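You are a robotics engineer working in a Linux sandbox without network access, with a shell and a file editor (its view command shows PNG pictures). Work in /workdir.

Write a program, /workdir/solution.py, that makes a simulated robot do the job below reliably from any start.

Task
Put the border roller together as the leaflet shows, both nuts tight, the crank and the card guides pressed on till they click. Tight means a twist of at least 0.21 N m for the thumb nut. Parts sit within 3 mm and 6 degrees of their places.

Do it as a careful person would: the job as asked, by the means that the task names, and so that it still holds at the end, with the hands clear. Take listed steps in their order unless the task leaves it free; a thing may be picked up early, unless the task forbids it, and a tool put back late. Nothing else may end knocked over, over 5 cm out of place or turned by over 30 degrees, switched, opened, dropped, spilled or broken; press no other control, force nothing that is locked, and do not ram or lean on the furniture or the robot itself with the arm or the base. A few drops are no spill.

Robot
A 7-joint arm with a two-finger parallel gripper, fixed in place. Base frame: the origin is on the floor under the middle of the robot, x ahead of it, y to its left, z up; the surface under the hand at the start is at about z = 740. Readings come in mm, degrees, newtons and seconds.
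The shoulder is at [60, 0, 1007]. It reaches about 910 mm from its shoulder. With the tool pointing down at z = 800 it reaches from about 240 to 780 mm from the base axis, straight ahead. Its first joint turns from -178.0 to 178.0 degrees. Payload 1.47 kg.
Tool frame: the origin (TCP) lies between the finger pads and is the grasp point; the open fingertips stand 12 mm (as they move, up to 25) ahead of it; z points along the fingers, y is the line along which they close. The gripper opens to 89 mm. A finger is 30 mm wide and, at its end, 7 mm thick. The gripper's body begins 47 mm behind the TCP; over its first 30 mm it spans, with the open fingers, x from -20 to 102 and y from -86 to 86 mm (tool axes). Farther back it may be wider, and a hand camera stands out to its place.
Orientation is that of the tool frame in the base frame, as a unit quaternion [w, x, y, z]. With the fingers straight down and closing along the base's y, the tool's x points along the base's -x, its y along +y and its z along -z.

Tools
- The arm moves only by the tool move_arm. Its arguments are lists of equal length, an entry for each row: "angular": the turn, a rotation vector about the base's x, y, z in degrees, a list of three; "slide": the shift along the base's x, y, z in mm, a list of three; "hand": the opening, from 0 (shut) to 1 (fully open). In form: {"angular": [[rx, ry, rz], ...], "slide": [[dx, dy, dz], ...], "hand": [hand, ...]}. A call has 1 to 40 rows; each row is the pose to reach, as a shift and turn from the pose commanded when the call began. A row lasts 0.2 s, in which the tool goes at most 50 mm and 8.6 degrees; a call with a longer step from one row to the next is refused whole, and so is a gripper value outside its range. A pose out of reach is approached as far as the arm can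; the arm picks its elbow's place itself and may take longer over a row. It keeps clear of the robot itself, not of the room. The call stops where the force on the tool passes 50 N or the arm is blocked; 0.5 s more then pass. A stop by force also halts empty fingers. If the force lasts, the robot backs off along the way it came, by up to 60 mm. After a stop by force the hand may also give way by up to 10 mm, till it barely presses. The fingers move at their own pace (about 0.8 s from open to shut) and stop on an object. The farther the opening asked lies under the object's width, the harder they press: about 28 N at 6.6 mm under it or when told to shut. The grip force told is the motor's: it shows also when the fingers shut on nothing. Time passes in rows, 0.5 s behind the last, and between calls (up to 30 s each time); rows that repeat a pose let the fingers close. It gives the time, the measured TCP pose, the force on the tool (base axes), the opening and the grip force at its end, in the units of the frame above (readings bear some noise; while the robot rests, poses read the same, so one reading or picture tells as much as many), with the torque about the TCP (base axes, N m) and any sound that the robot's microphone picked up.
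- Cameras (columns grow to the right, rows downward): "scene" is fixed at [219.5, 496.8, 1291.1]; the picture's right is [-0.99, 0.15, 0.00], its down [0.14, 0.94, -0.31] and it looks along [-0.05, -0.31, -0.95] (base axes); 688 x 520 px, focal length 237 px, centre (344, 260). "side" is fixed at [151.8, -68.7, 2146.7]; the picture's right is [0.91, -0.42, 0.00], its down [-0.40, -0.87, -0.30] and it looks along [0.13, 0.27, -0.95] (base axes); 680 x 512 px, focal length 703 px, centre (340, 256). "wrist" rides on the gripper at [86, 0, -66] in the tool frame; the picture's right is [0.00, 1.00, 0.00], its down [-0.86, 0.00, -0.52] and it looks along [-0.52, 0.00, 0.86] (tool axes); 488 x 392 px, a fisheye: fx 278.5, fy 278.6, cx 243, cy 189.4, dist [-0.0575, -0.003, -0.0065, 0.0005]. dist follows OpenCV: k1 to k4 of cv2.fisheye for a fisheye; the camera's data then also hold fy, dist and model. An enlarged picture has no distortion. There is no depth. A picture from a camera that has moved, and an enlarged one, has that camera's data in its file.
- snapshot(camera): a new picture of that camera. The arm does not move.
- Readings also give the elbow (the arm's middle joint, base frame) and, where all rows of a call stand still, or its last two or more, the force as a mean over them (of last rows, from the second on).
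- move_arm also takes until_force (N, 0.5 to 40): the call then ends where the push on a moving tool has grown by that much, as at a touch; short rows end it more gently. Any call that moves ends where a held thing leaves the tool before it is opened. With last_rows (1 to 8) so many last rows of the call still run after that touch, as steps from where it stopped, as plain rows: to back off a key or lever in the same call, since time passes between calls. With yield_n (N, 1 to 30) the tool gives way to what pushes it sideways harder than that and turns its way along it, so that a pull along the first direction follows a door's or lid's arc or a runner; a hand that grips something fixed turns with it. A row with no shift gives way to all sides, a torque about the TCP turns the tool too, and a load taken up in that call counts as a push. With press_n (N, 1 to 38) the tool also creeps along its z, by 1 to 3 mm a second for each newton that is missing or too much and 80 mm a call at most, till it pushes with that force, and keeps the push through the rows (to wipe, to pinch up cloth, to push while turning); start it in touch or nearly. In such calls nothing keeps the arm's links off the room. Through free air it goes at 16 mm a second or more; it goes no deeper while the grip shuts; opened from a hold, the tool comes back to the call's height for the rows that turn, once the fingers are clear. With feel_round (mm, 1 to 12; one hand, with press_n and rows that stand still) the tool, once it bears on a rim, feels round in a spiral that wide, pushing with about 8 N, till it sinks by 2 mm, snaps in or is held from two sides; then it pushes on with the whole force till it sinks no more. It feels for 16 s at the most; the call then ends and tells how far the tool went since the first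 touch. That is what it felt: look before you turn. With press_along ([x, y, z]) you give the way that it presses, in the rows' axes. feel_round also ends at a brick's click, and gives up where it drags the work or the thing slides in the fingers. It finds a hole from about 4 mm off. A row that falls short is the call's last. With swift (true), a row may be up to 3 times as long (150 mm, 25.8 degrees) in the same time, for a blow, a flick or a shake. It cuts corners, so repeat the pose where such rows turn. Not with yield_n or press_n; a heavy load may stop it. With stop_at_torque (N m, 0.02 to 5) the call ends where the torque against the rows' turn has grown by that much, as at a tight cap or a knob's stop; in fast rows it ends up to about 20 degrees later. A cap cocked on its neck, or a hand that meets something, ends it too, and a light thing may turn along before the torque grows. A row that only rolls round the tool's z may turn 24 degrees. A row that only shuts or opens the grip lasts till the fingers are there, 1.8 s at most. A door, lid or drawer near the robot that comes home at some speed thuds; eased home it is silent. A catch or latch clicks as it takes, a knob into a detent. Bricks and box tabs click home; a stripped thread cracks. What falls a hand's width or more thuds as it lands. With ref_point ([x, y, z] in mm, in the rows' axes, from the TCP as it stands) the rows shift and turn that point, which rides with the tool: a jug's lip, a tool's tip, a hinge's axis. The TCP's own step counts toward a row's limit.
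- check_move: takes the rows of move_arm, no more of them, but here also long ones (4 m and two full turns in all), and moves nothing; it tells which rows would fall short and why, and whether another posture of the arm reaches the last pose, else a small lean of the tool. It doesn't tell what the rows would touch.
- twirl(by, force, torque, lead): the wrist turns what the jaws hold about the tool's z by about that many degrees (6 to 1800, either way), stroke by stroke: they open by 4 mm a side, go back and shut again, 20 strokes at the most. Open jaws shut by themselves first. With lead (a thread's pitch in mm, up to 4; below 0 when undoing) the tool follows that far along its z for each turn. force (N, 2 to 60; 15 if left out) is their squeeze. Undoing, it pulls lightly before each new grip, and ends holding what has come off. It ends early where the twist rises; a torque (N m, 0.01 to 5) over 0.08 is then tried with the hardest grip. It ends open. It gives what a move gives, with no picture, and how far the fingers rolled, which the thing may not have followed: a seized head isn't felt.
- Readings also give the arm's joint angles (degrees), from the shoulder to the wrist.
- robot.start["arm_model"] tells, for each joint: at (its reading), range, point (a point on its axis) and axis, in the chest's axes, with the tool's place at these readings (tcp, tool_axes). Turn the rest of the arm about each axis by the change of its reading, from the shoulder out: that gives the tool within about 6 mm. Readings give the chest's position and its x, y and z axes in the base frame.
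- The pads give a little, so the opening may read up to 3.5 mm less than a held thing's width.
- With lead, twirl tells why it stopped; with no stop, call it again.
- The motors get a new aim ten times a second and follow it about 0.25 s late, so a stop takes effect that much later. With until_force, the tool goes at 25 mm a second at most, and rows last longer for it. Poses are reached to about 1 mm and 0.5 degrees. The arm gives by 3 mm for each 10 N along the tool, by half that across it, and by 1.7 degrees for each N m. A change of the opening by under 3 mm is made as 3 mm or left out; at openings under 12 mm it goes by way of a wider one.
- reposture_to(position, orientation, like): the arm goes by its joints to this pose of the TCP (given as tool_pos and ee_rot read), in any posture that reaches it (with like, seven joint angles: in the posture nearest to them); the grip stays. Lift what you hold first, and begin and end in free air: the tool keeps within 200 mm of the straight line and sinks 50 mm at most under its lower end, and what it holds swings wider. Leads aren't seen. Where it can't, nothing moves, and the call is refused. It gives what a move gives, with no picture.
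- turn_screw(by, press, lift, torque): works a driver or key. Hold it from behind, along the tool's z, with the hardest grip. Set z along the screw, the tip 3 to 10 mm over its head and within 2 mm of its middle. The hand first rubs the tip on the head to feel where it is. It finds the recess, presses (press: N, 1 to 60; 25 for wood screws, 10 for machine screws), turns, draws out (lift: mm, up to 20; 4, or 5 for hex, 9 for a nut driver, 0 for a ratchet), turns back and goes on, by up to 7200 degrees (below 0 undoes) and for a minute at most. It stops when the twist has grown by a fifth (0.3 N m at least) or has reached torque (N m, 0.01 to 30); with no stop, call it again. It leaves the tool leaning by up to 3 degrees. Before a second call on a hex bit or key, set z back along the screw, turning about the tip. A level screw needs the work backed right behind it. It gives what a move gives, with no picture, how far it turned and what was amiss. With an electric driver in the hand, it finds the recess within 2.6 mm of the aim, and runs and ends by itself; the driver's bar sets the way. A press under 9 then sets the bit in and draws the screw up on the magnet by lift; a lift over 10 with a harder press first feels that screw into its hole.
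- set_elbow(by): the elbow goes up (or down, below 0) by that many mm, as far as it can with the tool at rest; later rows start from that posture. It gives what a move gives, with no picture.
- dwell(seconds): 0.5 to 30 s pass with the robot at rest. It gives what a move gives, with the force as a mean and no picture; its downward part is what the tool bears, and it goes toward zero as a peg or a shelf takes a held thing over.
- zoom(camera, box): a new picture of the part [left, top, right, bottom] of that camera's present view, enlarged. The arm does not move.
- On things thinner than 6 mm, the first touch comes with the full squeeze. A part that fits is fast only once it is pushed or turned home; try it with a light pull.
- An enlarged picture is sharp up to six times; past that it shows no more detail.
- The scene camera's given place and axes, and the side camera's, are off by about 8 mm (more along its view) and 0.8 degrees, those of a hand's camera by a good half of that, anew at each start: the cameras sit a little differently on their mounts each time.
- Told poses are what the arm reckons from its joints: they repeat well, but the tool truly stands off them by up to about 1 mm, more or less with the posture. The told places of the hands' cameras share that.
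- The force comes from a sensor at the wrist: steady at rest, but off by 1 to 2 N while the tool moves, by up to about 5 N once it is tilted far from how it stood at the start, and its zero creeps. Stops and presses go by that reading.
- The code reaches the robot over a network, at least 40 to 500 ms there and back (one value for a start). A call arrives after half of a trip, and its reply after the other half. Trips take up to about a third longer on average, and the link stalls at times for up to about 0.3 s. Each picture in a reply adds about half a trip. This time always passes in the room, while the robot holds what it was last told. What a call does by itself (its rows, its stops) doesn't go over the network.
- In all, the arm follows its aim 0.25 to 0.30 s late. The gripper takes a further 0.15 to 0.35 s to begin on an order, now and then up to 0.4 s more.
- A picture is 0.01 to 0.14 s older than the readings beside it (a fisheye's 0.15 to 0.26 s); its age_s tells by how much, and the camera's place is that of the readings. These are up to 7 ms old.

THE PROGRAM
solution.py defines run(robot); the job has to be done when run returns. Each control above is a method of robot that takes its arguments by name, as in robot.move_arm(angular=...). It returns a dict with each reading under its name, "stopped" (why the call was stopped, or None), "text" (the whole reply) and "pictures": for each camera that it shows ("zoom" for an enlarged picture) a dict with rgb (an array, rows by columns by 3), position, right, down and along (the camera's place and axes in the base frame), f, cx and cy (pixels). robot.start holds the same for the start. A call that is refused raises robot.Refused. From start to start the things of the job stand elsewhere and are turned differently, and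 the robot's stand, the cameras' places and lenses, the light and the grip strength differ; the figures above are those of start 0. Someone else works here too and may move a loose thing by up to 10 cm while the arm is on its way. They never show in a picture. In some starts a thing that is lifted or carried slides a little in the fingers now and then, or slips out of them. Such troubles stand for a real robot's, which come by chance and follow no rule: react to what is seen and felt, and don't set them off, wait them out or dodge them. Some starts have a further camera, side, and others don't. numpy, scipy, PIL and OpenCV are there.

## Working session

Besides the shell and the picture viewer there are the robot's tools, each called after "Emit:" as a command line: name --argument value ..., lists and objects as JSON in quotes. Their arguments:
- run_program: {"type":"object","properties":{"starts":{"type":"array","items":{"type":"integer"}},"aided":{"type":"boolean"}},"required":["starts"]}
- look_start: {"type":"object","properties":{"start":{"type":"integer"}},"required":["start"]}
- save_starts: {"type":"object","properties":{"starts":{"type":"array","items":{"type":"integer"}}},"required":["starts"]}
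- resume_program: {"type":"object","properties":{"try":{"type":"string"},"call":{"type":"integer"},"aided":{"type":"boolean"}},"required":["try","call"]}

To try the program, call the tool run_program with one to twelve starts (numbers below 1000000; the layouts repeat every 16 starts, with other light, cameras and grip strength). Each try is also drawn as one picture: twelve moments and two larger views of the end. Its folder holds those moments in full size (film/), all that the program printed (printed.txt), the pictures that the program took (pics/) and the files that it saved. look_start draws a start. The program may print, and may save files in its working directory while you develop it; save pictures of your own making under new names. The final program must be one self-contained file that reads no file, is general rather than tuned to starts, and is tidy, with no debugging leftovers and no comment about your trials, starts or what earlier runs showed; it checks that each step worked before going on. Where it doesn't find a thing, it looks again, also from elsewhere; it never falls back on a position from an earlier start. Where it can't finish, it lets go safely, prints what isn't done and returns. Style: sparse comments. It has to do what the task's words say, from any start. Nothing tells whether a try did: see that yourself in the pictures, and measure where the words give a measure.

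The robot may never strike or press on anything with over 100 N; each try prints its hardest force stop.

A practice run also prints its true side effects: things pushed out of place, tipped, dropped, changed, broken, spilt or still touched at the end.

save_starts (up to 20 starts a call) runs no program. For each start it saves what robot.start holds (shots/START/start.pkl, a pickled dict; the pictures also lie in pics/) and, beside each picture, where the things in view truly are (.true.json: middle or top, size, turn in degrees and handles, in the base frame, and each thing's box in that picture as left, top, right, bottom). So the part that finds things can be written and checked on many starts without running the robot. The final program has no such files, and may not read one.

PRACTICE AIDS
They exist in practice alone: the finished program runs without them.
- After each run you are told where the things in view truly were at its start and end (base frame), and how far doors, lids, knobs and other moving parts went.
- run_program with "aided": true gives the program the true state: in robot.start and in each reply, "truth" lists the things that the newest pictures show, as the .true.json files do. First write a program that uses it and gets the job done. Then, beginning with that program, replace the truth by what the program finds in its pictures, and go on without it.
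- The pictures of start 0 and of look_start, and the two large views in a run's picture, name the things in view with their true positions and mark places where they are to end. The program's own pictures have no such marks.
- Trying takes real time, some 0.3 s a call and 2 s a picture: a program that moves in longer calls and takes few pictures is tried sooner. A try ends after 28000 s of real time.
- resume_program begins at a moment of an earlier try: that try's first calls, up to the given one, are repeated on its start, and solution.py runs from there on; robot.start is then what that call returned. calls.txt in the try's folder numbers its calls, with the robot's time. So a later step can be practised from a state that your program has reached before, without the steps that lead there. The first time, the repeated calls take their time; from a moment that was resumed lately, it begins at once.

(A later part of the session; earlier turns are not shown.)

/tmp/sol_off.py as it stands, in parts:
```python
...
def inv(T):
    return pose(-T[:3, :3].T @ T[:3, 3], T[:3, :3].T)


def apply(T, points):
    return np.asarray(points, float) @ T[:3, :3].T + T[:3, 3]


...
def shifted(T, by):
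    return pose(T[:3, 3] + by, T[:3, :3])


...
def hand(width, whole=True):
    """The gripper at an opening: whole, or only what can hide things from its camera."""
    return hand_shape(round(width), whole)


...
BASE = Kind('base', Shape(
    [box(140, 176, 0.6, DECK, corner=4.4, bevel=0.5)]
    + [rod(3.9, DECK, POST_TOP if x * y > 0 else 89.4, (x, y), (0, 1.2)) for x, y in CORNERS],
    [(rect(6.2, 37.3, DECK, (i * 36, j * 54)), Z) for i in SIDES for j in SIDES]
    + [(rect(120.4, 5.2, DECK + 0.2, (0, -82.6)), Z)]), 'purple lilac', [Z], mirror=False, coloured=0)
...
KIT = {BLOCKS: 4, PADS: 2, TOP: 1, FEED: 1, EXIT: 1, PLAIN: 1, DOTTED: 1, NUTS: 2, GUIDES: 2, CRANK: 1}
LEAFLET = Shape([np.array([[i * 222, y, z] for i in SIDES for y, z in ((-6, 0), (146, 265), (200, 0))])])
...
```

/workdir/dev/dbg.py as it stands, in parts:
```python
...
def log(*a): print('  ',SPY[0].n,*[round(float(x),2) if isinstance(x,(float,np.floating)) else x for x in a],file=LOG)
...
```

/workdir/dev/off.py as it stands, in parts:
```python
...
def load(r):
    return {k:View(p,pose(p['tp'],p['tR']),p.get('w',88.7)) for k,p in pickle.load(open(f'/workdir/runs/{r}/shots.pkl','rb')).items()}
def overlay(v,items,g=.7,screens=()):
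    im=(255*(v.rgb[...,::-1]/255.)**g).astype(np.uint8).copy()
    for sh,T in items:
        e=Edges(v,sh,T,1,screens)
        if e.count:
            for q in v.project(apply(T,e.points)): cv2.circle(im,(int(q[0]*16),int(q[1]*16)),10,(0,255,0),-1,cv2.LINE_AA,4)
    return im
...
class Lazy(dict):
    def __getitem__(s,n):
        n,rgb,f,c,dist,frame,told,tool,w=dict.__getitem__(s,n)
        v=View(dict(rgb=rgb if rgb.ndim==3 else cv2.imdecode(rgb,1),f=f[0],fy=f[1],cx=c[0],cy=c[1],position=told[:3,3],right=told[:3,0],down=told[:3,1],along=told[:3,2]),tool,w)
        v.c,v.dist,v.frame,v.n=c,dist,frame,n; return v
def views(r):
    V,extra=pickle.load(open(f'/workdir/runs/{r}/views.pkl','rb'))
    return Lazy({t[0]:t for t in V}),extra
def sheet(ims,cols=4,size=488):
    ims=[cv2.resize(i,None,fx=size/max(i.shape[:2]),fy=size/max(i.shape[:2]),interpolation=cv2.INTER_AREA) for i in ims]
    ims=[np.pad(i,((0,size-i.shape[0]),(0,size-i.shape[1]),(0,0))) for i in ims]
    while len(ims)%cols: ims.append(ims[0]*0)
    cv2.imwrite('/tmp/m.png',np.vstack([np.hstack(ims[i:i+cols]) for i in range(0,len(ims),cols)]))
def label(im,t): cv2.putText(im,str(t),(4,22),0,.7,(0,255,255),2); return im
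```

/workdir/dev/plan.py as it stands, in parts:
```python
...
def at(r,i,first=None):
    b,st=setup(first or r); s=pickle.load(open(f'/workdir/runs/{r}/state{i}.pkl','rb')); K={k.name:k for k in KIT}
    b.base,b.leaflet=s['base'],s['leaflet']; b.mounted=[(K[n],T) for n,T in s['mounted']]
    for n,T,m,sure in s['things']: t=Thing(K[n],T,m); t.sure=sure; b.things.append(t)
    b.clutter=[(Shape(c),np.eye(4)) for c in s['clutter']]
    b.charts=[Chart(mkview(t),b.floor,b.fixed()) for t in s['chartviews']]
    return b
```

Emit:
run_program --starts '[16,18,19,20,21,29,30,31]'

```text
start 16: the program ran to its end; ended at 1395 s after 647 calls; force stops 0; side effects: none; picture: runs/025_start16/film.png
truly, at the start (base frame, mm): roller base middle [359.0, 303.0, 798.0], turned 52.0 degrees; bearing block middle [354.0, 506.0, 759.0], turned -23.0 degrees; bearing block middle [87.0, 451.0, 759.0], turned 80.0 degrees; bearing block middle [59.0, 399.0, 759.0], turned -124.0 degrees; bearing block middle [27.0, 495.0, 759.0], turned -95.0 degrees; pressure pad middle [178.0, 303.0, 750.0], turned 30.0 degrees; pressure pad middle [563.0, -14.0, 750.0], turned -49.0 degrees; plain roller middle [497.0, 129.0, 766.0], turned 45.0 degrees; dotted roller middle [546.0, 166.0, 766.0], turned 45.0 degrees; feed table middle [255.0, 418.0, 766.0], turned 140.0 degrees; exit table middle [112.0, 562.0, 766.0], turned 89.0 degrees; top bridge middle [243.0, 648.0, 752.0], turned 54.0 degrees; card guide middle [154.0, 358.0, 753.0], turned 138.0 degrees; card guide middle [486.0, 332.0, 753.0], turned -136.0 degrees; thumb nut middle [463.0, -35.0, 755.0], turned 153.0 degrees; thumb nut middle [480.0, 32.0, 755.0], turned 71.0 degrees
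truly, at the end (base frame, mm): roller base middle [359.0, 303.0, 798.0], turned 52.0 degrees; bearing block middle [325.0, 261.0, 777.0], turned -128.0 degrees; bearing block middle [325.0, 261.0, 804.0], turned 52.0 degrees; bearing block middle [393.0, 347.0, 777.0], turned -128.0 degrees; bearing block middle [394.0, 347.0, 804.0], turned -128.0 degrees; pressure pad middle [325.0, 260.0, 821.0], turned -128.0 degrees; pressure pad middle [394.0, 347.0, 821.0], turned -129.0 degrees; plain roller middle [360.0, 304.0, 785.0], turned -38.0 degrees; dotted roller middle [364.0, 310.0, 811.0], turned -38.0 degrees; feed table middle [402.0, 270.0, 777.0], turned 52.0 degrees; exit table middle [317.0, 337.0, 777.0], turned 52.0 degrees; top bridge middle [360.0, 304.0, 831.0], turned 51.0 degrees; card guide middle [417.0, 289.0, 803.0], turned 42.0 degrees; card guide middle [387.0, 251.0, 803.0], turned 43.0 degrees; thumb nut middle [380.0, 357.0, 846.0], turned -124.0 degrees; thumb nut middle [338.0, 250.0, 846.0], turned -126.0 degrees
DONE

start 18: the program ran to its end; ended at 1432 s after 628 calls; force stops 0; side effects: none; picture: runs/025_start18/film.png
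truly, at the start (base frame, mm): roller base middle [433.0, 336.0, 798.0], turned 134.0 degrees; bearing block middle [397.0, 525.0, 759.0], turned -98.0 degrees; bearing block middle [72.0, 589.0, 758.0], turned 70.0 degrees; bearing block middle [125.0, 426.0, 759.0], turned 148.0 degrees; bearing block middle [116.0, 519.0, 759.0], turned 35.0 degrees; pressure pad middle [415.0, 166.0, 750.0], turned -50.0 degrees; pressure pad middle [692.0, 112.0, 750.0], turned -79.0 degrees; plain roller middle [544.0, 156.0, 766.0], turned 46.0 degrees; dotted roller middle [592.0, 193.0, 766.0], turned 46.0 degrees; feed table middle [245.0, 380.0, 766.0], turned 135.0 degrees; exit table middle [237.0, 533.0, 766.0], turned -29.0 degrees; top bridge middle [278.0, 656.0, 752.0], turned -97.0 degrees; card guide middle [321.0, 363.0, 753.0], turned 112.0 degrees; card guide middle [367.0, 570.0, 753.0], turned -13.0 degrees; thumb nut middle [711.0, 248.0, 755.0], turned -38.0 degrees; thumb nut middle [566.0, -17.0, 755.0], turned -34.0 degrees
truly, at the end (base frame, mm): roller base middle [432.0, 336.0, 798.0], turned 134.0 degrees; bearing block middle [394.0, 376.0, 804.0], turned 134.0 degrees; bearing block middle [470.0, 296.0, 804.0], turned 133.0 degrees; bearing block middle [470.0, 296.0, 777.0], turned 134.0 degrees; bearing block middle [394.0, 376.0, 777.0], turned 134.0 degrees; pressure pad middle [470.0, 297.0, 821.0], turned -46.0 degrees; pressure pad middle [394.0, 376.0, 821.0], turned -46.0 degrees; plain roller middle [432.0, 336.0, 785.0], turned 44.0 degrees; dotted roller middle [427.0, 342.0, 811.0], turned 43.0 degrees; feed table middle [471.0, 374.0, 777.0], turned 134.0 degrees; exit table middle [393.0, 299.0, 777.0], turned 134.0 degrees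; top bridge middle [433.0, 336.0, 831.0], turned -46.0 degrees; card guide middle [488.0, 356.0, 803.0], turned 23.0 degrees; card guide middle [454.0, 391.0, 803.0], turned 132.0 degrees; thumb nut middle [382.0, 364.0, 846.0], turned -47.0 degrees; thumb nut middle [482.0, 308.0, 846.0], turned 158.0 degrees
DONE

start 19: the program ran to its end; ended at 1244 s after 565 calls; force stops 0; side effects: none; picture: runs/025_start19/film.png
truly, at the start (base frame, mm): roller base middle [399.0, 380.0, 798.0], turned -47.0 degrees; bearing block middle [476.0, 271.0, 759.0], turned -150.0 degrees; bearing block middle [235.0, 682.0, 759.0], turned -85.0 degrees; bearing block middle [42.0, 541.0, 759.0], turned 104.0 degrees; bearing block middle [221.0, 597.0, 759.0], turned 176.0 degrees; pressure pad middle [339.0, 214.0, 750.0], turned -15.0 degrees; pressure pad middle [526.0, -13.0, 750.0], turned -178.0 degrees; plain roller middle [534.0, 165.0, 766.0], turned 43.0 degrees; dotted roller middle [584.0, 199.0, 766.0], turned 43.0 degrees; feed table middle [269.0, 478.0, 766.0], turned -47.0 degrees; exit table middle [137.0, 640.0, 763.0], turned 126.0 degrees; top bridge middle [331.0, 566.0, 752.0], turned -122.0 degrees; card guide middle [385.0, 517.0, 753.0], turned -5.0 degrees; card guide middle [606.0, 340.0, 753.0], turned 151.0 degrees; thumb nut middle [701.0, 165.0, 755.0], turned -46.0 degrees; thumb nut middle [665.0, 211.0, 755.0], turned 132.0 degrees
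truly, at the end (base frame, mm): roller base middle [399.0, 380.0, 798.0], turned -47.0 degrees; bearing block middle [362.0, 421.0, 804.0], turned 132.0 degrees; bearing block middle [362.0, 421.0, 777.0], turned -47.0 degrees; bearing block middle [436.0, 340.0, 804.0], turned 133.0 degrees; bearing block middle [436.0, 340.0, 777.0], turned -47.0 degrees; pressure pad middle [362.0, 421.0, 821.0], turned -48.0 degrees; pressure pad middle [437.0, 340.0, 821.0], turned 132.0 degrees; plain roller middle [400.0, 381.0, 785.0], turned 43.0 degrees; dotted roller middle [404.0, 375.0, 811.0], turned -137.0 degrees; feed table middle [359.0, 344.0, 777.0], turned -47.0 degrees; exit table middle [439.0, 417.0, 777.0], turned -47.0 degrees; top bridge middle [400.0, 380.0, 831.0], turned -47.0 degrees; card guide middle [376.0, 326.0, 803.0], turned 63.0 degrees; card guide middle [343.0, 361.0, 803.0], turned 3.0 degrees; thumb nut middle [349.0, 409.0, 846.0], turned -6.0 degrees; thumb nut middle [449.0, 351.0, 846.0], turned -44.0 degrees
DONE

start 20: the program ran to its end; ended at 522 s after 294 calls; force stops 0; side effects: none; picture: runs/025_start20/film.png
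truly, at the start (base frame, mm): roller base middle [514.0, 330.0, 798.0], turned -47.0 degrees; bearing block middle [498.0, 165.0, 759.0], turned -134.0 degrees; bearing block middle [218.0, 554.0, 759.0], turned -145.0 degrees; bearing block middle [269.0, 433.0, 759.0], turned 113.0 degrees; bearing block middle [187.0, 483.0, 759.0], turned 57.0 degrees; pressure pad middle [711.0, 307.0, 750.0], turned 18.0 degrees; pressure pad middle [607.0, 60.0, 750.0], turned -173.0 degrees; plain roller middle [651.0, 116.0, 766.0], turned 43.0 degrees; dotted roller middle [701.0, 151.0, 766.0], turned 43.0 degrees; feed table middle [404.0, 410.0, 766.0], turned -146.0 degrees; exit table middle [341.0, 487.0, 766.0], turned 66.0 degrees; top bridge middle [431.0, 621.0, 752.0], turned -143.0 degrees; card guide middle [516.0, 467.0, 753.0], turned -73.0 degrees; card guide middle [452.0, 216.0, 753.0], turned 141.0 degrees; thumb nut middle [828.0, 183.0, 755.0], turned 64.0 degrees; thumb nut middle [627.0, -3.0, 755.0], turned -104.0 degrees
truly, at the end (base frame, mm): roller base middle [514.0, 330.0, 798.0], turned -47.0 degrees; bearing block middle [477.0, 371.0, 777.0], turned -47.0 degrees; bearing block middle [218.0, 554.0, 759.0], turned -145.0 degrees; bearing block middle [269.0, 433.0, 759.0], turned 113.0 degrees; bearing block middle [552.0, 291.0, 777.0], turned 133.0 degrees; pressure pad middle [711.0, 307.0, 750.0], turned 18.0 degrees; pressure pad middle [607.0, 60.0, 750.0], turned -173.0 degrees; plain roller middle [515.0, 331.0, 785.0], turned -137.0 degrees; dotted roller middle [701.0, 151.0, 766.0], turned 43.0 degrees; feed table middle [475.0, 294.0, 777.0], turned -47.0 degrees; exit table middle [341.0, 487.0, 766.0], turned 66.0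 degrees; top bridge middle [431.0, 621.0, 752.0], turned -143.0 degrees; card guide middle [517.0, 468.0, 753.0], turned 15.0 degrees; card guide middle [451.0, 216.0, 753.0], turned -129.0 degrees; thumb nut middle [828.0, 183.0, 755.0], turned 64.0 degrees; thumb nut middle [627.0, -3.0, 755.0], turned -104.0 degrees
FAILED 3 Stuck('no feed table is to be had')

start 21: the program ran to its end; ended at 1246 s after 577 calls; force stops 0; side effects: none; picture: runs/025_start21/film.png
truly, at the start (base frame, mm): roller base middle [472.0, 302.0, 798.0], turned -44.0 degrees; bearing block middle [530.0, 193.0, 759.0], turned 161.0 degrees; bearing block middle [205.0, 363.0, 759.0], turned -54.0 degrees; bearing block middle [388.0, 596.0, 759.0], turned 79.0 degrees; bearing block middle [195.0, 452.0, 759.0], turned -165.0 degrees; pressure pad middle [533.0, 104.0, 750.0], turned -168.0 degrees; pressure pad middle [747.0, 129.0, 750.0], turned 53.0 degrees; plain roller middle [620.0, 95.0, 766.0], turned 46.0 degrees; dotted roller middle [667.0, 132.0, 766.0], turned 46.0 degrees; feed table middle [393.0, 446.0, 766.0], turned -128.0 degrees; exit table middle [79.0, 458.0, 763.0], turned 59.0 degrees; top bridge middle [189.0, 550.0, 752.0], turned -42.0 degrees; card guide middle [305.0, 279.0, 753.0], turned 11.0 degrees; card guide middle [467.0, 484.0, 753.0], turned -132.0 degrees; thumb nut middle [551.0, 9.0, 755.0], turned -38.0 degrees; thumb nut middle [672.0, -61.0, 755.0], turned 147.0 degrees
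truly, at the end (base frame, mm): roller base middle [472.0, 302.0, 798.0], turned -44.0 degrees; bearing block middle [433.0, 341.0, 804.0], turned 136.0 degrees; bearing block middle [512.0, 264.0, 777.0], turned -45.0 degrees; bearing block middle [512.0, 264.0, 804.0], turned 135.0 degrees; bearing block middle [433.0, 341.0, 777.0], turned -44.0 degrees; pressure pad middle [433.0, 341.0, 821.0], turned -44.0 degrees; pressure pad middle [512.0, 264.0, 821.0], turned 135.0 degrees; plain roller middle [473.0, 303.0, 785.0], turned -134.0 degrees; dotted roller middle [478.0, 297.0, 811.0], turned 46.0 degrees; feed table middle [435.0, 264.0, 777.0], turned 136.0 degrees; exit table middle [510.0, 341.0, 777.0], turned 136.0 degrees; top bridge middle [473.0, 303.0, 831.0], turned 136.0 degrees; card guide middle [418.0, 281.0, 803.0], turned 4.0 degrees; card guide middle [452.0, 247.0, 803.0], turned -163.0 degrees; thumb nut middle [524.0, 276.0, 846.0], turned -147.0 degrees; thumb nut middle [421.0, 329.0, 846.0], turned -84.0 degrees
DONE

start 29: the program ran to its end; ended at 1398 s after 604 calls; force stops 0; side effects: none; picture: runs/025_start29/film.png
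truly, at the start (base frame, mm): roller base middle [457.0, -111.0, 798.0], turned -90.0 degrees; bearing block middle [328.0, -219.0, 759.0], turned 123.0 degrees; bearing block middle [372.0, 62.0, 759.0], turned 42.0 degrees; bearing block middle [335.0, 274.0, 758.0], turned -47.0 degrees; bearing block middle [270.0, 165.0, 759.0], turned 14.0 degrees; pressure pad middle [583.0, -237.0, 750.0], turned 149.0 degrees; pressure pad middle [398.0, -488.0, 750.0], turned 160.0 degrees; plain roller middle [411.0, -361.0, 766.0], turned 0.0 degrees; dotted roller middle [471.0, -370.0, 766.0], turned 0.0 degrees; feed table middle [282.0, -32.0, 766.0], turned 98.0 degrees; exit table middle [447.0, 172.0, 766.0], turned 100.0 degrees; top bridge middle [629.0, 130.0, 752.0], turned 3.0 degrees; card guide middle [516.0, -292.0, 753.0], turned 135.0 degrees; card guide middle [524.0, 18.0, 753.0], turned -34.0 degrees; thumb nut middle [298.0, -444.0, 755.0], turned -137.0 degrees; thumb nut middle [503.0, -483.0, 755.0], turned -119.0 degrees
truly, at the end (base frame, mm): roller base middle [457.0, -111.0, 798.0], turned -90.0 degrees; bearing block middle [458.0, -56.0, 804.0], turned 90.0 degrees; bearing block middle [457.0, -167.0, 777.0], turned -91.0 degrees; bearing block middle [457.0, -166.0, 804.0], turned -90.0 degrees; bearing block middle [458.0, -56.0, 777.0], turned -90.0 degrees; pressure pad middle [458.0, -57.0, 821.0], turned 90.0 degrees; pressure pad middle [457.0, -167.0, 821.0], turned 90.0 degrees; plain roller middle [458.0, -110.0, 785.0], turned 0.0 degrees; dotted roller middle [458.0, -119.0, 811.0], turned 0.0 degrees; feed table middle [403.0, -111.0, 777.0], turned 90.0 degrees; exit table middle [511.0, -112.0, 777.0], turned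 90.0 degrees; top bridge middle [458.0, -111.0, 831.0], turned 90.0 degrees; card guide middle [403.0, -135.0, 803.0], turned -41.0 degrees; card guide middle [404.0, -87.0, 803.0], turned -11.0 degrees; thumb nut middle [474.0, -166.0, 846.0], turned -35.0 degrees; thumb nut middle [441.0, -56.0, 846.0], turned 75.0 degrees
DONE

start 30: the program ran to its end; ended at 1653 s after 711 calls; force stops 0; side effects: none; picture: runs/025_start30/film.png
truly, at the start (base frame, mm): roller base middle [264.0, 445.0, 798.0], turned -48.0 degrees; bearing block middle [274.0, 596.0, 759.0], turned -53.0 degrees; bearing block middle [-6.0, 487.0, 759.0], turned 90.0 degrees; bearing block middle [25.0, 572.0, 759.0], turned 46.0 degrees; bearing block middle [-31.0, 550.0, 759.0], turned 74.0 degrees; pressure pad middle [314.0, 235.0, 750.0], turned -170.0 degrees; pressure pad middle [617.0, 347.0, 750.0], turned 168.0 degrees; plain roller middle [399.0, 230.0, 766.0], turned 42.0 degrees; dotted roller middle [449.0, 264.0, 766.0], turned 42.0 degrees; feed table middle [168.0, 535.0, 766.0], turned -30.0 degrees; exit table middle [-91.0, 632.0, 763.0], turned 101.0 degrees; top bridge middle [95.0, 696.0, 752.0], turned -36.0 degrees; card guide middle [410.0, 528.0, 753.0], turned -46.0 degrees; card guide middle [153.0, 309.0, 753.0], turned 62.0 degrees; thumb nut middle [346.0, 90.0, 755.0], turned -48.0 degrees; thumb nut middle [472.0, 110.0, 755.0], turned 176.0 degrees
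truly, at the end (base frame, mm): roller base middle [263.0, 445.0, 798.0], turned -47.0 degrees; bearing block middle [300.0, 405.0, 777.0], turned -47.0 degrees; bearing block middle [227.0, 486.0, 804.0], turned -47.0 degrees; bearing block middle [226.0, 485.0, 777.0], turned 133.0 degrees; bearing block middle [301.0, 405.0, 804.0], turned -47.0 degrees; pressure pad middle [300.0, 405.0, 821.0], turned 133.0 degrees; pressure pad middle [226.0, 486.0, 821.0], turned -47.0 degrees; plain roller middle [263.0, 446.0, 785.0], turned -137.0 degrees; dotted roller middle [269.0, 440.0, 811.0], turned 43.0 degrees; feed table middle [224.0, 409.0, 777.0], turned 133.0 degrees; exit table middle [303.0, 482.0, 777.0], turned 133.0 degrees; top bridge middle [264.0, 446.0, 831.0], turned 133.0 degrees; card guide middle [240.0, 391.0, 803.0], turned -8.0 degrees; card guide middle [207.0, 427.0, 803.0], turned 2.0 degrees; thumb nut middle [313.0, 417.0, 846.0], turned -105.0 degrees; thumb nut middle [214.0, 474.0, 846.0], turned 51.0 degrees
DONE

start 31: the program ran to its end; ended at 1666 s after 755 calls; force stops 0; side effects: none; picture: runs/025_start31/film.png
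truly, at the start (base frame, mm): roller base middle [513.0, 298.0, 798.0], turned -80.0 degrees; bearing block middle [593.0, 540.0, 759.0], turned -116.0 degrees; bearing block middle [307.0, 516.0, 759.0], turned 31.0 degrees; bearing block middle [187.0, 550.0, 758.0], turned 161.0 degrees; bearing block middle [366.0, 635.0, 759.0], turned -59.0 degrees; pressure pad middle [703.0, 329.0, 750.0], turned -60.0 degrees; pressure pad middle [656.0, -11.0, 750.0], turned -176.0 degrees; plain roller middle [689.0, 144.0, 766.0], turned 42.0 degrees; dotted roller middle [739.0, 179.0, 766.0], turned 42.0 degrees; feed table middle [436.0, 477.0, 766.0], turned 102.0 degrees; exit table middle [236.0, 689.0, 760.0], turned -144.0 degrees; top bridge middle [462.0, 580.0, 752.0], turned -48.0 degrees; card guide middle [654.0, 340.0, 753.0], turned 172.0 degrees; card guide middle [396.0, 385.0, 753.0], turned 17.0 degrees; thumb nut middle [814.0, 84.0, 755.0], turned 78.0 degrees; thumb nut middle [749.0, 42.0, 755.0], turned 54.0 degrees
truly, at the end (base frame, mm): roller base middle [513.0, 298.0, 798.0], turned -80.0 degrees; bearing block middle [503.0, 353.0, 804.0], turned -80.0 degrees; bearing block middle [504.0, 352.0, 777.0], turned -80.0 degrees; bearing block middle [524.0, 244.0, 804.0], turned -79.0 degrees; bearing block middle [524.0, 244.0, 777.0], turned -80.0 degrees; pressure pad middle [503.0, 353.0, 821.0], turned -80.0 degrees; pressure pad middle [523.0, 244.0, 821.0], turned -80.0 degrees; plain roller middle [514.0, 299.0, 785.0], turned 10.0 degrees; dotted roller middle [515.0, 291.0, 811.0], turned 11.0 degrees; feed table middle [460.0, 289.0, 777.0], turned 100.0 degrees; exit table middle [566.0, 308.0, 777.0], turned -80.0 degrees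; top bridge middle [514.0, 298.0, 831.0], turned -80.0 degrees; card guide middle [456.0, 312.0, 803.0], turned 105.0 degrees; card guide middle [465.0, 265.0, 803.0], turned 52.0 degrees; thumb nut middle [487.0, 349.0, 846.0], turned 43.0 degrees; thumb nut middle [540.0, 247.0, 846.0], turned 109.0 degrees
DONE
```

```bash
cd /workdir/runs && sed -n '/STEP 3/,$p' 025_start20/log.txt | cut -c1-200 | head -40; for s in 16 18 19 21 29 30 31; do echo == $s; grep -E "MISHAP|HEARD|touched|no gr|moved|nudge|stub|on base|REFUSED" 025_start$s/log.txt | cut -c1-150; done; cat > /tmp/n.py <<'E'
import sys; sys.path.insert(0,'/workdir/dev')
from off import *
r=sys.argv[1]; want=[int(a) for a in sys.argv[2:]]
V,_=views(r); N=pickle.load(open(f'/workdir/runs/{r}/notes.pkl','rb')); K={k.name:k for k in [*KIT,BASE]}
ims=[]
for n in want:
    items=[(K[name].shape,T) for name,ns,T,tag in N if n in ns]
    ims.append(label(overlay(V[n],items),n))
sheet(ims,min(3,len(ims)),450)
E
```

```text
STEP 3 feed table 135 34
   140 examine feed table [1.0, 1.0] (0, 0.00017905039977103958) [403.68 409.67 765.62]
   143 take False lean 5 0.97 [ 0.11 -0.07  0.   -0.    0.   -0.02] [403.81 409.67 765.63]
   147 gripped 43.9 [-0.08  0.07 -0.06  0.14 -0.11  0.05]
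   151 held [-0.07 -0.46 -0.27  0.01 -0.23 -0.13] 0.94 [-0.07 -0.47 -0.28  0.04 -0.24 -0.13]
   153 laid 0.44
   158 examine feed table [0.97, 0.97] (0, 0.00026776252667998614) [327.9  333.24 765.63]
   161 take True lean 0 0.98 [-0.14  0.07  0.    0.    0.    0.03] [327.77 333.15 765.63]
   163 gripped 43.9 [-0.34 -0.3  -0.05 -0.14 -0.21 -0.16]
   168 held [ 0.19 -0.33 -0.22 -0.01 -0.12 -0.14] 0.93 [ 0.21 -0.33 -0.26 -0.05 -0.11 -0.16]
   169 base 0.83 [ 0.31 -0.39 -0.03  0.01  0.02 -0.12]
   170 hover 0 [-0.18  0.06 -0.   -0.05 -0.38 -0.12]
   171 seat 0.03 [-1.9 -1.1  5.9] []
   175 sits None 0.98 0.2 [-0.39  0.06  0.01] 0.23
   180 sits 140 0.97 0.12 [-0.46  0.55  0.59] 0.21
   183 sits 230 0.98 0.16 [-0.31  0.46  0.36] 0.21
   187 sits 40 0.99 0.03 [-0.26  0.36  0.5 ] 0.14
   187 MISHAP the feed table is not in its place 7 ['mount']
   192 base 0.68 [ 0.29  0.21  0.03 -0.01 -0.   -0.04]
   195 sits 140 0.97 0.12 [-0.61  0.43  0.49] 0.24
   198 sits 230 0.98 0.16 [-0.76  0.23  0.39] 0.22
   202 sits 40 1.0 0.04 [-0.3   0.15  0.57] 0.17
Traceback (most recent call last):
  File "solution.py", line 2089, in run
    j.do(step)
    ~~~~^^^^^^
  File "solution.py", line 1975, in do
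    self.mount(step)
    ~~~~~~~~~~^^^^^^
  File "solution.py", line 1913, in mount
    self.fetch(kind, [self.place_for(step, *grip)[1] for grip in kind.grips])
    ~~~~~~~~~~^^^^^^^^^^^^^^^^^^^^^^^^^^^^^^^^^^^^^^^^^^^^^^^^^^^^^^^^^^^^^^^
  File "solution.py", line 1560, in fetch
    thing = self.next_thing(kind)
  File "solution.py", line 1515, in next_thing
    raise Stuck(f'no {kind.name} is to be had')
<run_path>.Stuck: no feed table is to be had
== 16
   83 moved? 0.1 [-2.54  0.15  0.   -0.   -0.   -4.46]
== 18
   259 MISHAP the part slipped out of the fingers 21 ['mount', 'fetch', 'lay_down', 'travel', 'swing_to', 'call']
   480 MISHAP the part slipped out of the fingers 28 ['mount', 'fetch', 'take', 'go', 'line', 'rows', 'call']
   527 moved? 0.1 [-0.87 -1.82  0.    0.   -0.    0.29]
== 19
   132 moved? 0.4 [-0.41  0.28 -0.   -0.03 -0.03  0.63]
   390 touched 0.53
== 21
   256 moved? 0.15 [-0.    0.48  0.7  -0.07 -0.   -0.  ]
   271 touched 6.52
== 29
== 30
   224 nudge [ 28.93 -34.47   0.  ] [-0.59  0.11 -3.6   0.06 -0.15  0.05]
   238 nudge [ 28.93 -34.47   0.  ] [-44.54  -0.3    0.1    0.24   0.14   0.15]
   251 touched 4.69
   329 touched 4.19
   341 touched 3.39
   352 nudge [ 30.   -51.96   0.  ] [-60.74   0.51  -0.26  -0.11  -0.04   0.13]
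   367 touched 5.52
   620 moved? 0.11 [-1.15  0.78  0.   -0.    0.   -0.07]
== 31
   90 MISHAP the part slipped out of the fingers 21 ['mount', 'fetch', 'lay_down', 'travel', 'swing_to', 'call']
   206 REFUSED reposture_to it found no way there; nothing moved
   254 moved? 0.0 [-0.   -0.01  0.01  0.   -0.    0.  ]
```

```bash
cd /workdir/runs && rm -f /tmp/m.png; OMP_NUM_THREADS=1 python3 /tmp/n.py 025_start20 175 180 187; sed -n '/STEP 5/,/STEP 7/p' 025_start30/log.txt | cut -c1-150; sed -n '/STEP 5/,/STEP 7/p' 025_start21/log.txt | cut -c1-150 | head -20
```

```text
STEP 5 card guide 214 69
   218 examine card guide [0.62, 0.99] (0, 2.8483301522902347e-05) [411.66 526.63 753.14]
   224 nudge [ 28.93 -34.47   0.  ] [-0.59  0.11 -3.6   0.06 -0.15  0.05]
   233 examine card guide [0.99, 0.99] (0, 2.9624838304987327e-05) [412.08 526.58 753.14]
   238 nudge [ 28.93 -34.47   0.  ] [-44.54  -0.3    0.1    0.24   0.14   0.15]
   246 examine card guide [0.96, 0.96] (0, 1.585814164606441e-05) [439.2  501.35 753.14]
   250 take False lean 35 0.98 [ 0.01  0.23  0.18  0.38  0.02 -0.  ] [439.46 501.38 753.15]
   251 touched 4.69
   258 examine card guide [0.98, 0.98] (0, 2.091309789151873e-06) [153.77 308.8  753.14]
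   262 take False lean 10 0.97 [ 0.01 -0.24  0.36 -0.29  0.01 -0.  ] [154.1  308.54 753.15]
   268 gripped 13.7 [-0.1  -0.39 -0.37  0.04  0.24 -0.2 ]
   272 held [-0.21 -0.61 -0.2  -0.   -0.08 -0.02] 0.97 [ 0.07 -0.62 -0.51 -0.01 -0.52 -0.06]
   274 laid 0.09
   281 examine card guide [1.0, 0.99] (0, 2.447815350237319e-05) [ 81.19 502.26 753.14]
   287 take True lean 65 1.0 [ 0.01  0.34  0.85 -0.23  0.01  0.  ] [ 82.1  502.38 753.15]
   290 gripped 13.7 [-0.24 -0.7  -0.01 -0.2  -0.02  0.1 ]
   297 held [ 0.25 -0.4   0.1  -0.    0.01  0.01] 0.92 [ 0.93 -0.52 -0.54  0.02  1.41 -0.03]
   298 base 0.86 [-0.86  0.7   0.02  0.    0.   -0.45]
   299 play 0.93 [ 0.45  0.33  0.36 -0.02  0.04  0.34]
   300 hover 0 [ 0.08 -0.22 -0.04 -0.09  0.06 -0.1 ]
   301 seat 2.56 [-1.2 -1.8  7.5] []
   302 again 2.56 [-0.2 -0.8  1. ]
   304 held [-0.09  0.09 -0.06 -0.   -0.    0.02] 0.83 [ 0.95 -0.04 -1.07 -0.01  1.73  0.02]
   305 base 0.85 [-0.05 -0.12  0.    0.    0.   -0.14]
   306 play 0.92 [0.39 0.37 0.4  0.01 0.06 0.46]
   307 hover 1.2 [ 0.2   0.1  -0.09 -0.01  0.14 -0.11]
   308 seat -0.3 [0.1 0.5 0. ] []
   311 sits None 1.0 1.0 [0.4  0.59 0.  ] 0.06
   316 press 0.4 ['snap']
STEP 6 card guide 318 83
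   322 examine card guide [0.98, 0.98] (0, 1.5556496191598024e-05) [438.95 501.23 753.14]
   326 take False lean 35 0.98 [ 0.01  0.17 -0.08  0.36  0.02 -0.  ] [439.02 501.09 753.15]
   329 touched 4.19
   335 examine card guide [0.97, 0.97] (0, 1.1643920115677386e-05) [439.28 501.45 753.14]
   339 take False lean 35 0.99 [ 0.01  0.02  0.04  0.44  0.02 -0.  ] [439.28 501.5  753.15]
   341 touched 3.39
   347 examine card guide [0.96, 0.96] (0, 1.8587967992817196e-05) [439.23 501.19 753.14]
   352 nudge [ 30.   -51.96   0.  ] [-60.74   0.51  -0.26  -0.11  -0.04   0.13]
   360 examine card guide [0.89, 0.89] (0, 1.1643920115677386e-05) [475.55 463.63 753.14]
   363 take False lean 30 0.93 [ 0.   -0.19  0.29  0.66  0.01 -0.  ] [475.6  464.   753.15]
   367 touched 5.52
   373 examine card guide [0.98, 0.98] (0, 5.3318147119265075e-06) [475.04 464.43 753.14]
   377 take False lean 45 0.99 [ 0.01  0.13  0.14  0.4   0.   -0.  ] [475.2  464.45 753.15]
   382 gripped 13.7 [ 0.66  0.06  0.24 -0.    0.02  0.13]
   388 held [-0.13 -0.38 -0.07 -0.    0.03  0.05] 1.0 [ 0.2  -0.41 -0.32 -0.02  1.26  0.06]
   390 laid 0.26
   397 examine card guide [0.99, 0.99] (0, 2.2099382890764463e-05) [ 82.53 502.65 753.14]
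   403 take True lean 65 1.0 [ 0.    0.29  0.53 -0.13  0.01  0.  ] [ 83.14 502.65 753.15]
   406 gripped 13.9 [-0.5   0.11 -0.09  0.01  0.03  0.08]
   413 held [ 0.11 -0.44  0.12  0.    0.02 -0.02] 0.9 [-0.16 -0.42  0.38  0.02  0.26 -0.03]
   414 base 0.78 [-0.27  0.47  0.01 -0.    0.    0.05]
   415 play 0.8 [ 0.27 -0.55  0.32  0.02 -0.02  0.68]
   416 hover 0 [ 0.1  -0.5  -0.04  0.15  0.18  0.1 ]
   417 seat -0.28 [ 1.2 -1.8  1. ] []
   420 sits None 1.0 1.0 [-0.2  -0.01  0.  ] 0.05
   425 press 0.4 ['snap']
STEP 7 bearing block 427 100
STEP 5 card guide 183 41
   188 examine card guide [0.97, 0.97] (0, 1.4028932551663055e-05) [306.06 277.87 752.84]
   192 take False lean 0 1.0 [ 0.01  0.03  0.68  0.05  0.   -0.  ] [305.39 277.77 752.85]
   198 gripped 13.6 [ 0.2  -0.29  0.08  0.01 -0.12 -0.01]
   203 held [-0.85  0.17 -0.38  0.   -0.02  0.  ] 0.95 [-0.05  0.29 -1.18 -0.    0.52 -0.  ]
   205 laid -0.53
   212 examine card guide [0.99, 0.99] (0, 2.8572731261078417e-05) [333.81 417.93 752.84]
   218 take True lean 65 0.99 [ 0.    0.08  0.75  0.34  0.01 -0.  ] [333.49 418.61 752.85]
   224 gripped 14.0 [ 0.18  0.07 -0.05  0.08 -0.02 -0.02]
   231 held [ 0.7   0.3   0.33 -0.    0.04 -0.  ] 0.88 [ 0.48  0.31  0.5   0.01  1.65 -0.01]
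   232 base 0.8 [ 1.17 -0.46 -0.01  0.   -0.    0.06]
   233 play 0.99 [-0.08  0.45 -0.13 -0.09 -0.06 -0.01]
   235 hover 0 [-0.05  0.5   0.03  0.17  0.26 -0.08]
   236 seat -0.43 [-0.7 -0.4  2.7] []
   239 sits None 1.0 1.0 [-0.02  0.7   0.  ] 0.11
   246 press 0.5 ['snap']
STEP 6 card guide 248 44
   253 examine card guide [1.0, 1.0] (0, 7.778248095798993e-06) [468.29 483.15 752.84]
   256 moved? 0.15 [-0.    0.48  0.7  -0.07 -0.   -0.  ]
   260 examine card guide [0.43] (0, 8.537736462515939e-07) [468.67 488.97 758.61]
```

View /tmp/m.png

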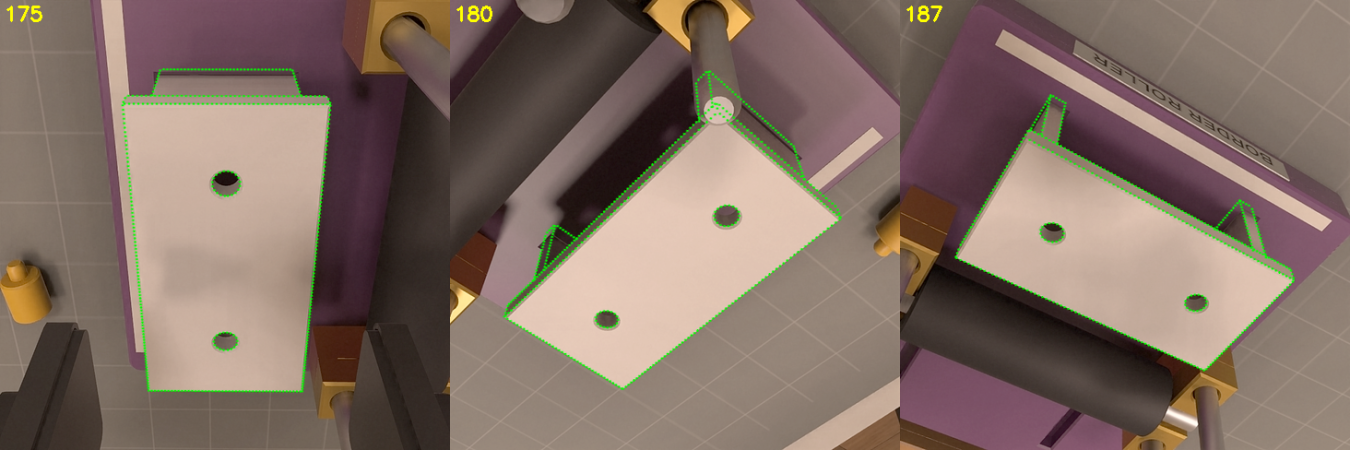

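```bash
cd /workdir/dev && cat > /tmp/h.py <<'E'
import sys; sys.path.insert(0,'/workdir/dev')
from plan import *
import re
for r in ('025_start30','022_start14','021_start14'):
    b=at(r,6 if r!='025_start30' else 5,'021_start14'); V,_=views(r); L=open(f'/workdir/runs/{r}/log.txt').read().split('\n')
    for i,l in enumerate(L):
        if 'touched' in l:
            n=int(L[i-1].split()[0]); short=float(l.split()[-1]); v=V[n]; w=dict.__getitem__(V,n)[-1]
            T=shifted(v.tool,-(35-short)*Z); sk=hand(w).skin
            p=apply(inv(b.leaflet)@T,sk); d=(p@LEAFLET.planes[0][:,:3].T+LEAFLET.planes[0][:,3]).max(1)
            dc=min(min((apply(T,sk)@c.planes[0][:,:3].T+c.planes[0][:,3]).max(1)) for c,_ in b.clutter)
            print(r,n,short,'w',w,'leaf',d.min().round(1),p[d.argmin()],'hand',sk[d.argmin()],'clutter',round(dc,1),'low',p[:,2].min().round(1))
E
OMP_NUM_THREADS=1 python3 /tmp/h.py; rm -f /tmp/m.png; OMP_NUM_THREADS=1 python3 /tmp/n.py 025_start30 246 250 322 326 360 363
```

```text
025_start30 250 4.69 w 28.1 leaf 3.4 [79.63  2.68 21.95] hand [12.27 20.36 24.96] clutter 2.6 low 6.3
025_start30 326 4.19 w 28.1 leaf 4.6 [78.73  1.56 22.51] hand [12.27 20.36 24.96] clutter 3.0 low 6.7
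025_start30 339 3.39 w 20.4 leaf 3.6 [75.7   2.16 21.47] hand [12.27 16.36 25.19] clutter 5.3 low 5.8
025_start30 363 5.52 w 28.3 leaf 3.9 [135.85   1.27  20.51] hand [12.27 20.36 24.96] clutter 30.9 low 6.9
022_start14 416 11.63 w 27.7 leaf 14.8 [-25.09 -12.5   18.5 ] hand [-15.    19.73  24.96] clutter -1.3 low 13.7
021_start14 198 11.43 w 28.1 leaf 6.5 [32.93 -3.59 17.19] hand [-15.   -19.73  24.96] clutter -2.3 low 12.5
021_start14 215 11.6 w 27.7 leaf 8.0 [27.32  3.7  33.  ] hand [12.27 20.36 24.96] clutter -1.3 low 13.7
021_start14 232 11.63 w 21.1 leaf 9.2 [29.98 -6.24 18.1 ] hand [-15.   -15.59  25.18] clutter -1.5 low 13.4
021_start14 273 11.91 w 28.4 leaf 206.5 [-240.99 -221.77   38.89] hand [-18.   -61.12 -40.41] clutter 20.9 low 13.9
021_start14 291 11.72 w 21.1 leaf 208.9 [-239.58 -225.24   37.6 ] hand [-18.   -57.62 -40.2 ] clutter 21.0 low 13.2
021_start14 367 11.43 w 27.7 leaf 7.1 [33.86 -3.24 19.14] hand [-15.   -19.73  24.96] clutter -1.0 low 14.0
021_start14 383 11.73 w 20.8 leaf 8.3 [30.13 -5.19 18.14] hand [-15.   -15.59  25.18] clutter -1.7 low 13.3
021_start14 484 11.3 w 28.4 leaf 7.5 [27.07  3.8  32.16] hand [12.27 20.36 24.96] clutter -2.2 low 12.8
021_start14 501 9.91 w 21.1 leaf 6.4 [30.23 -6.59 11.78] hand [-15.   -15.59  25.18] clutter -2.0 low 11.8
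```

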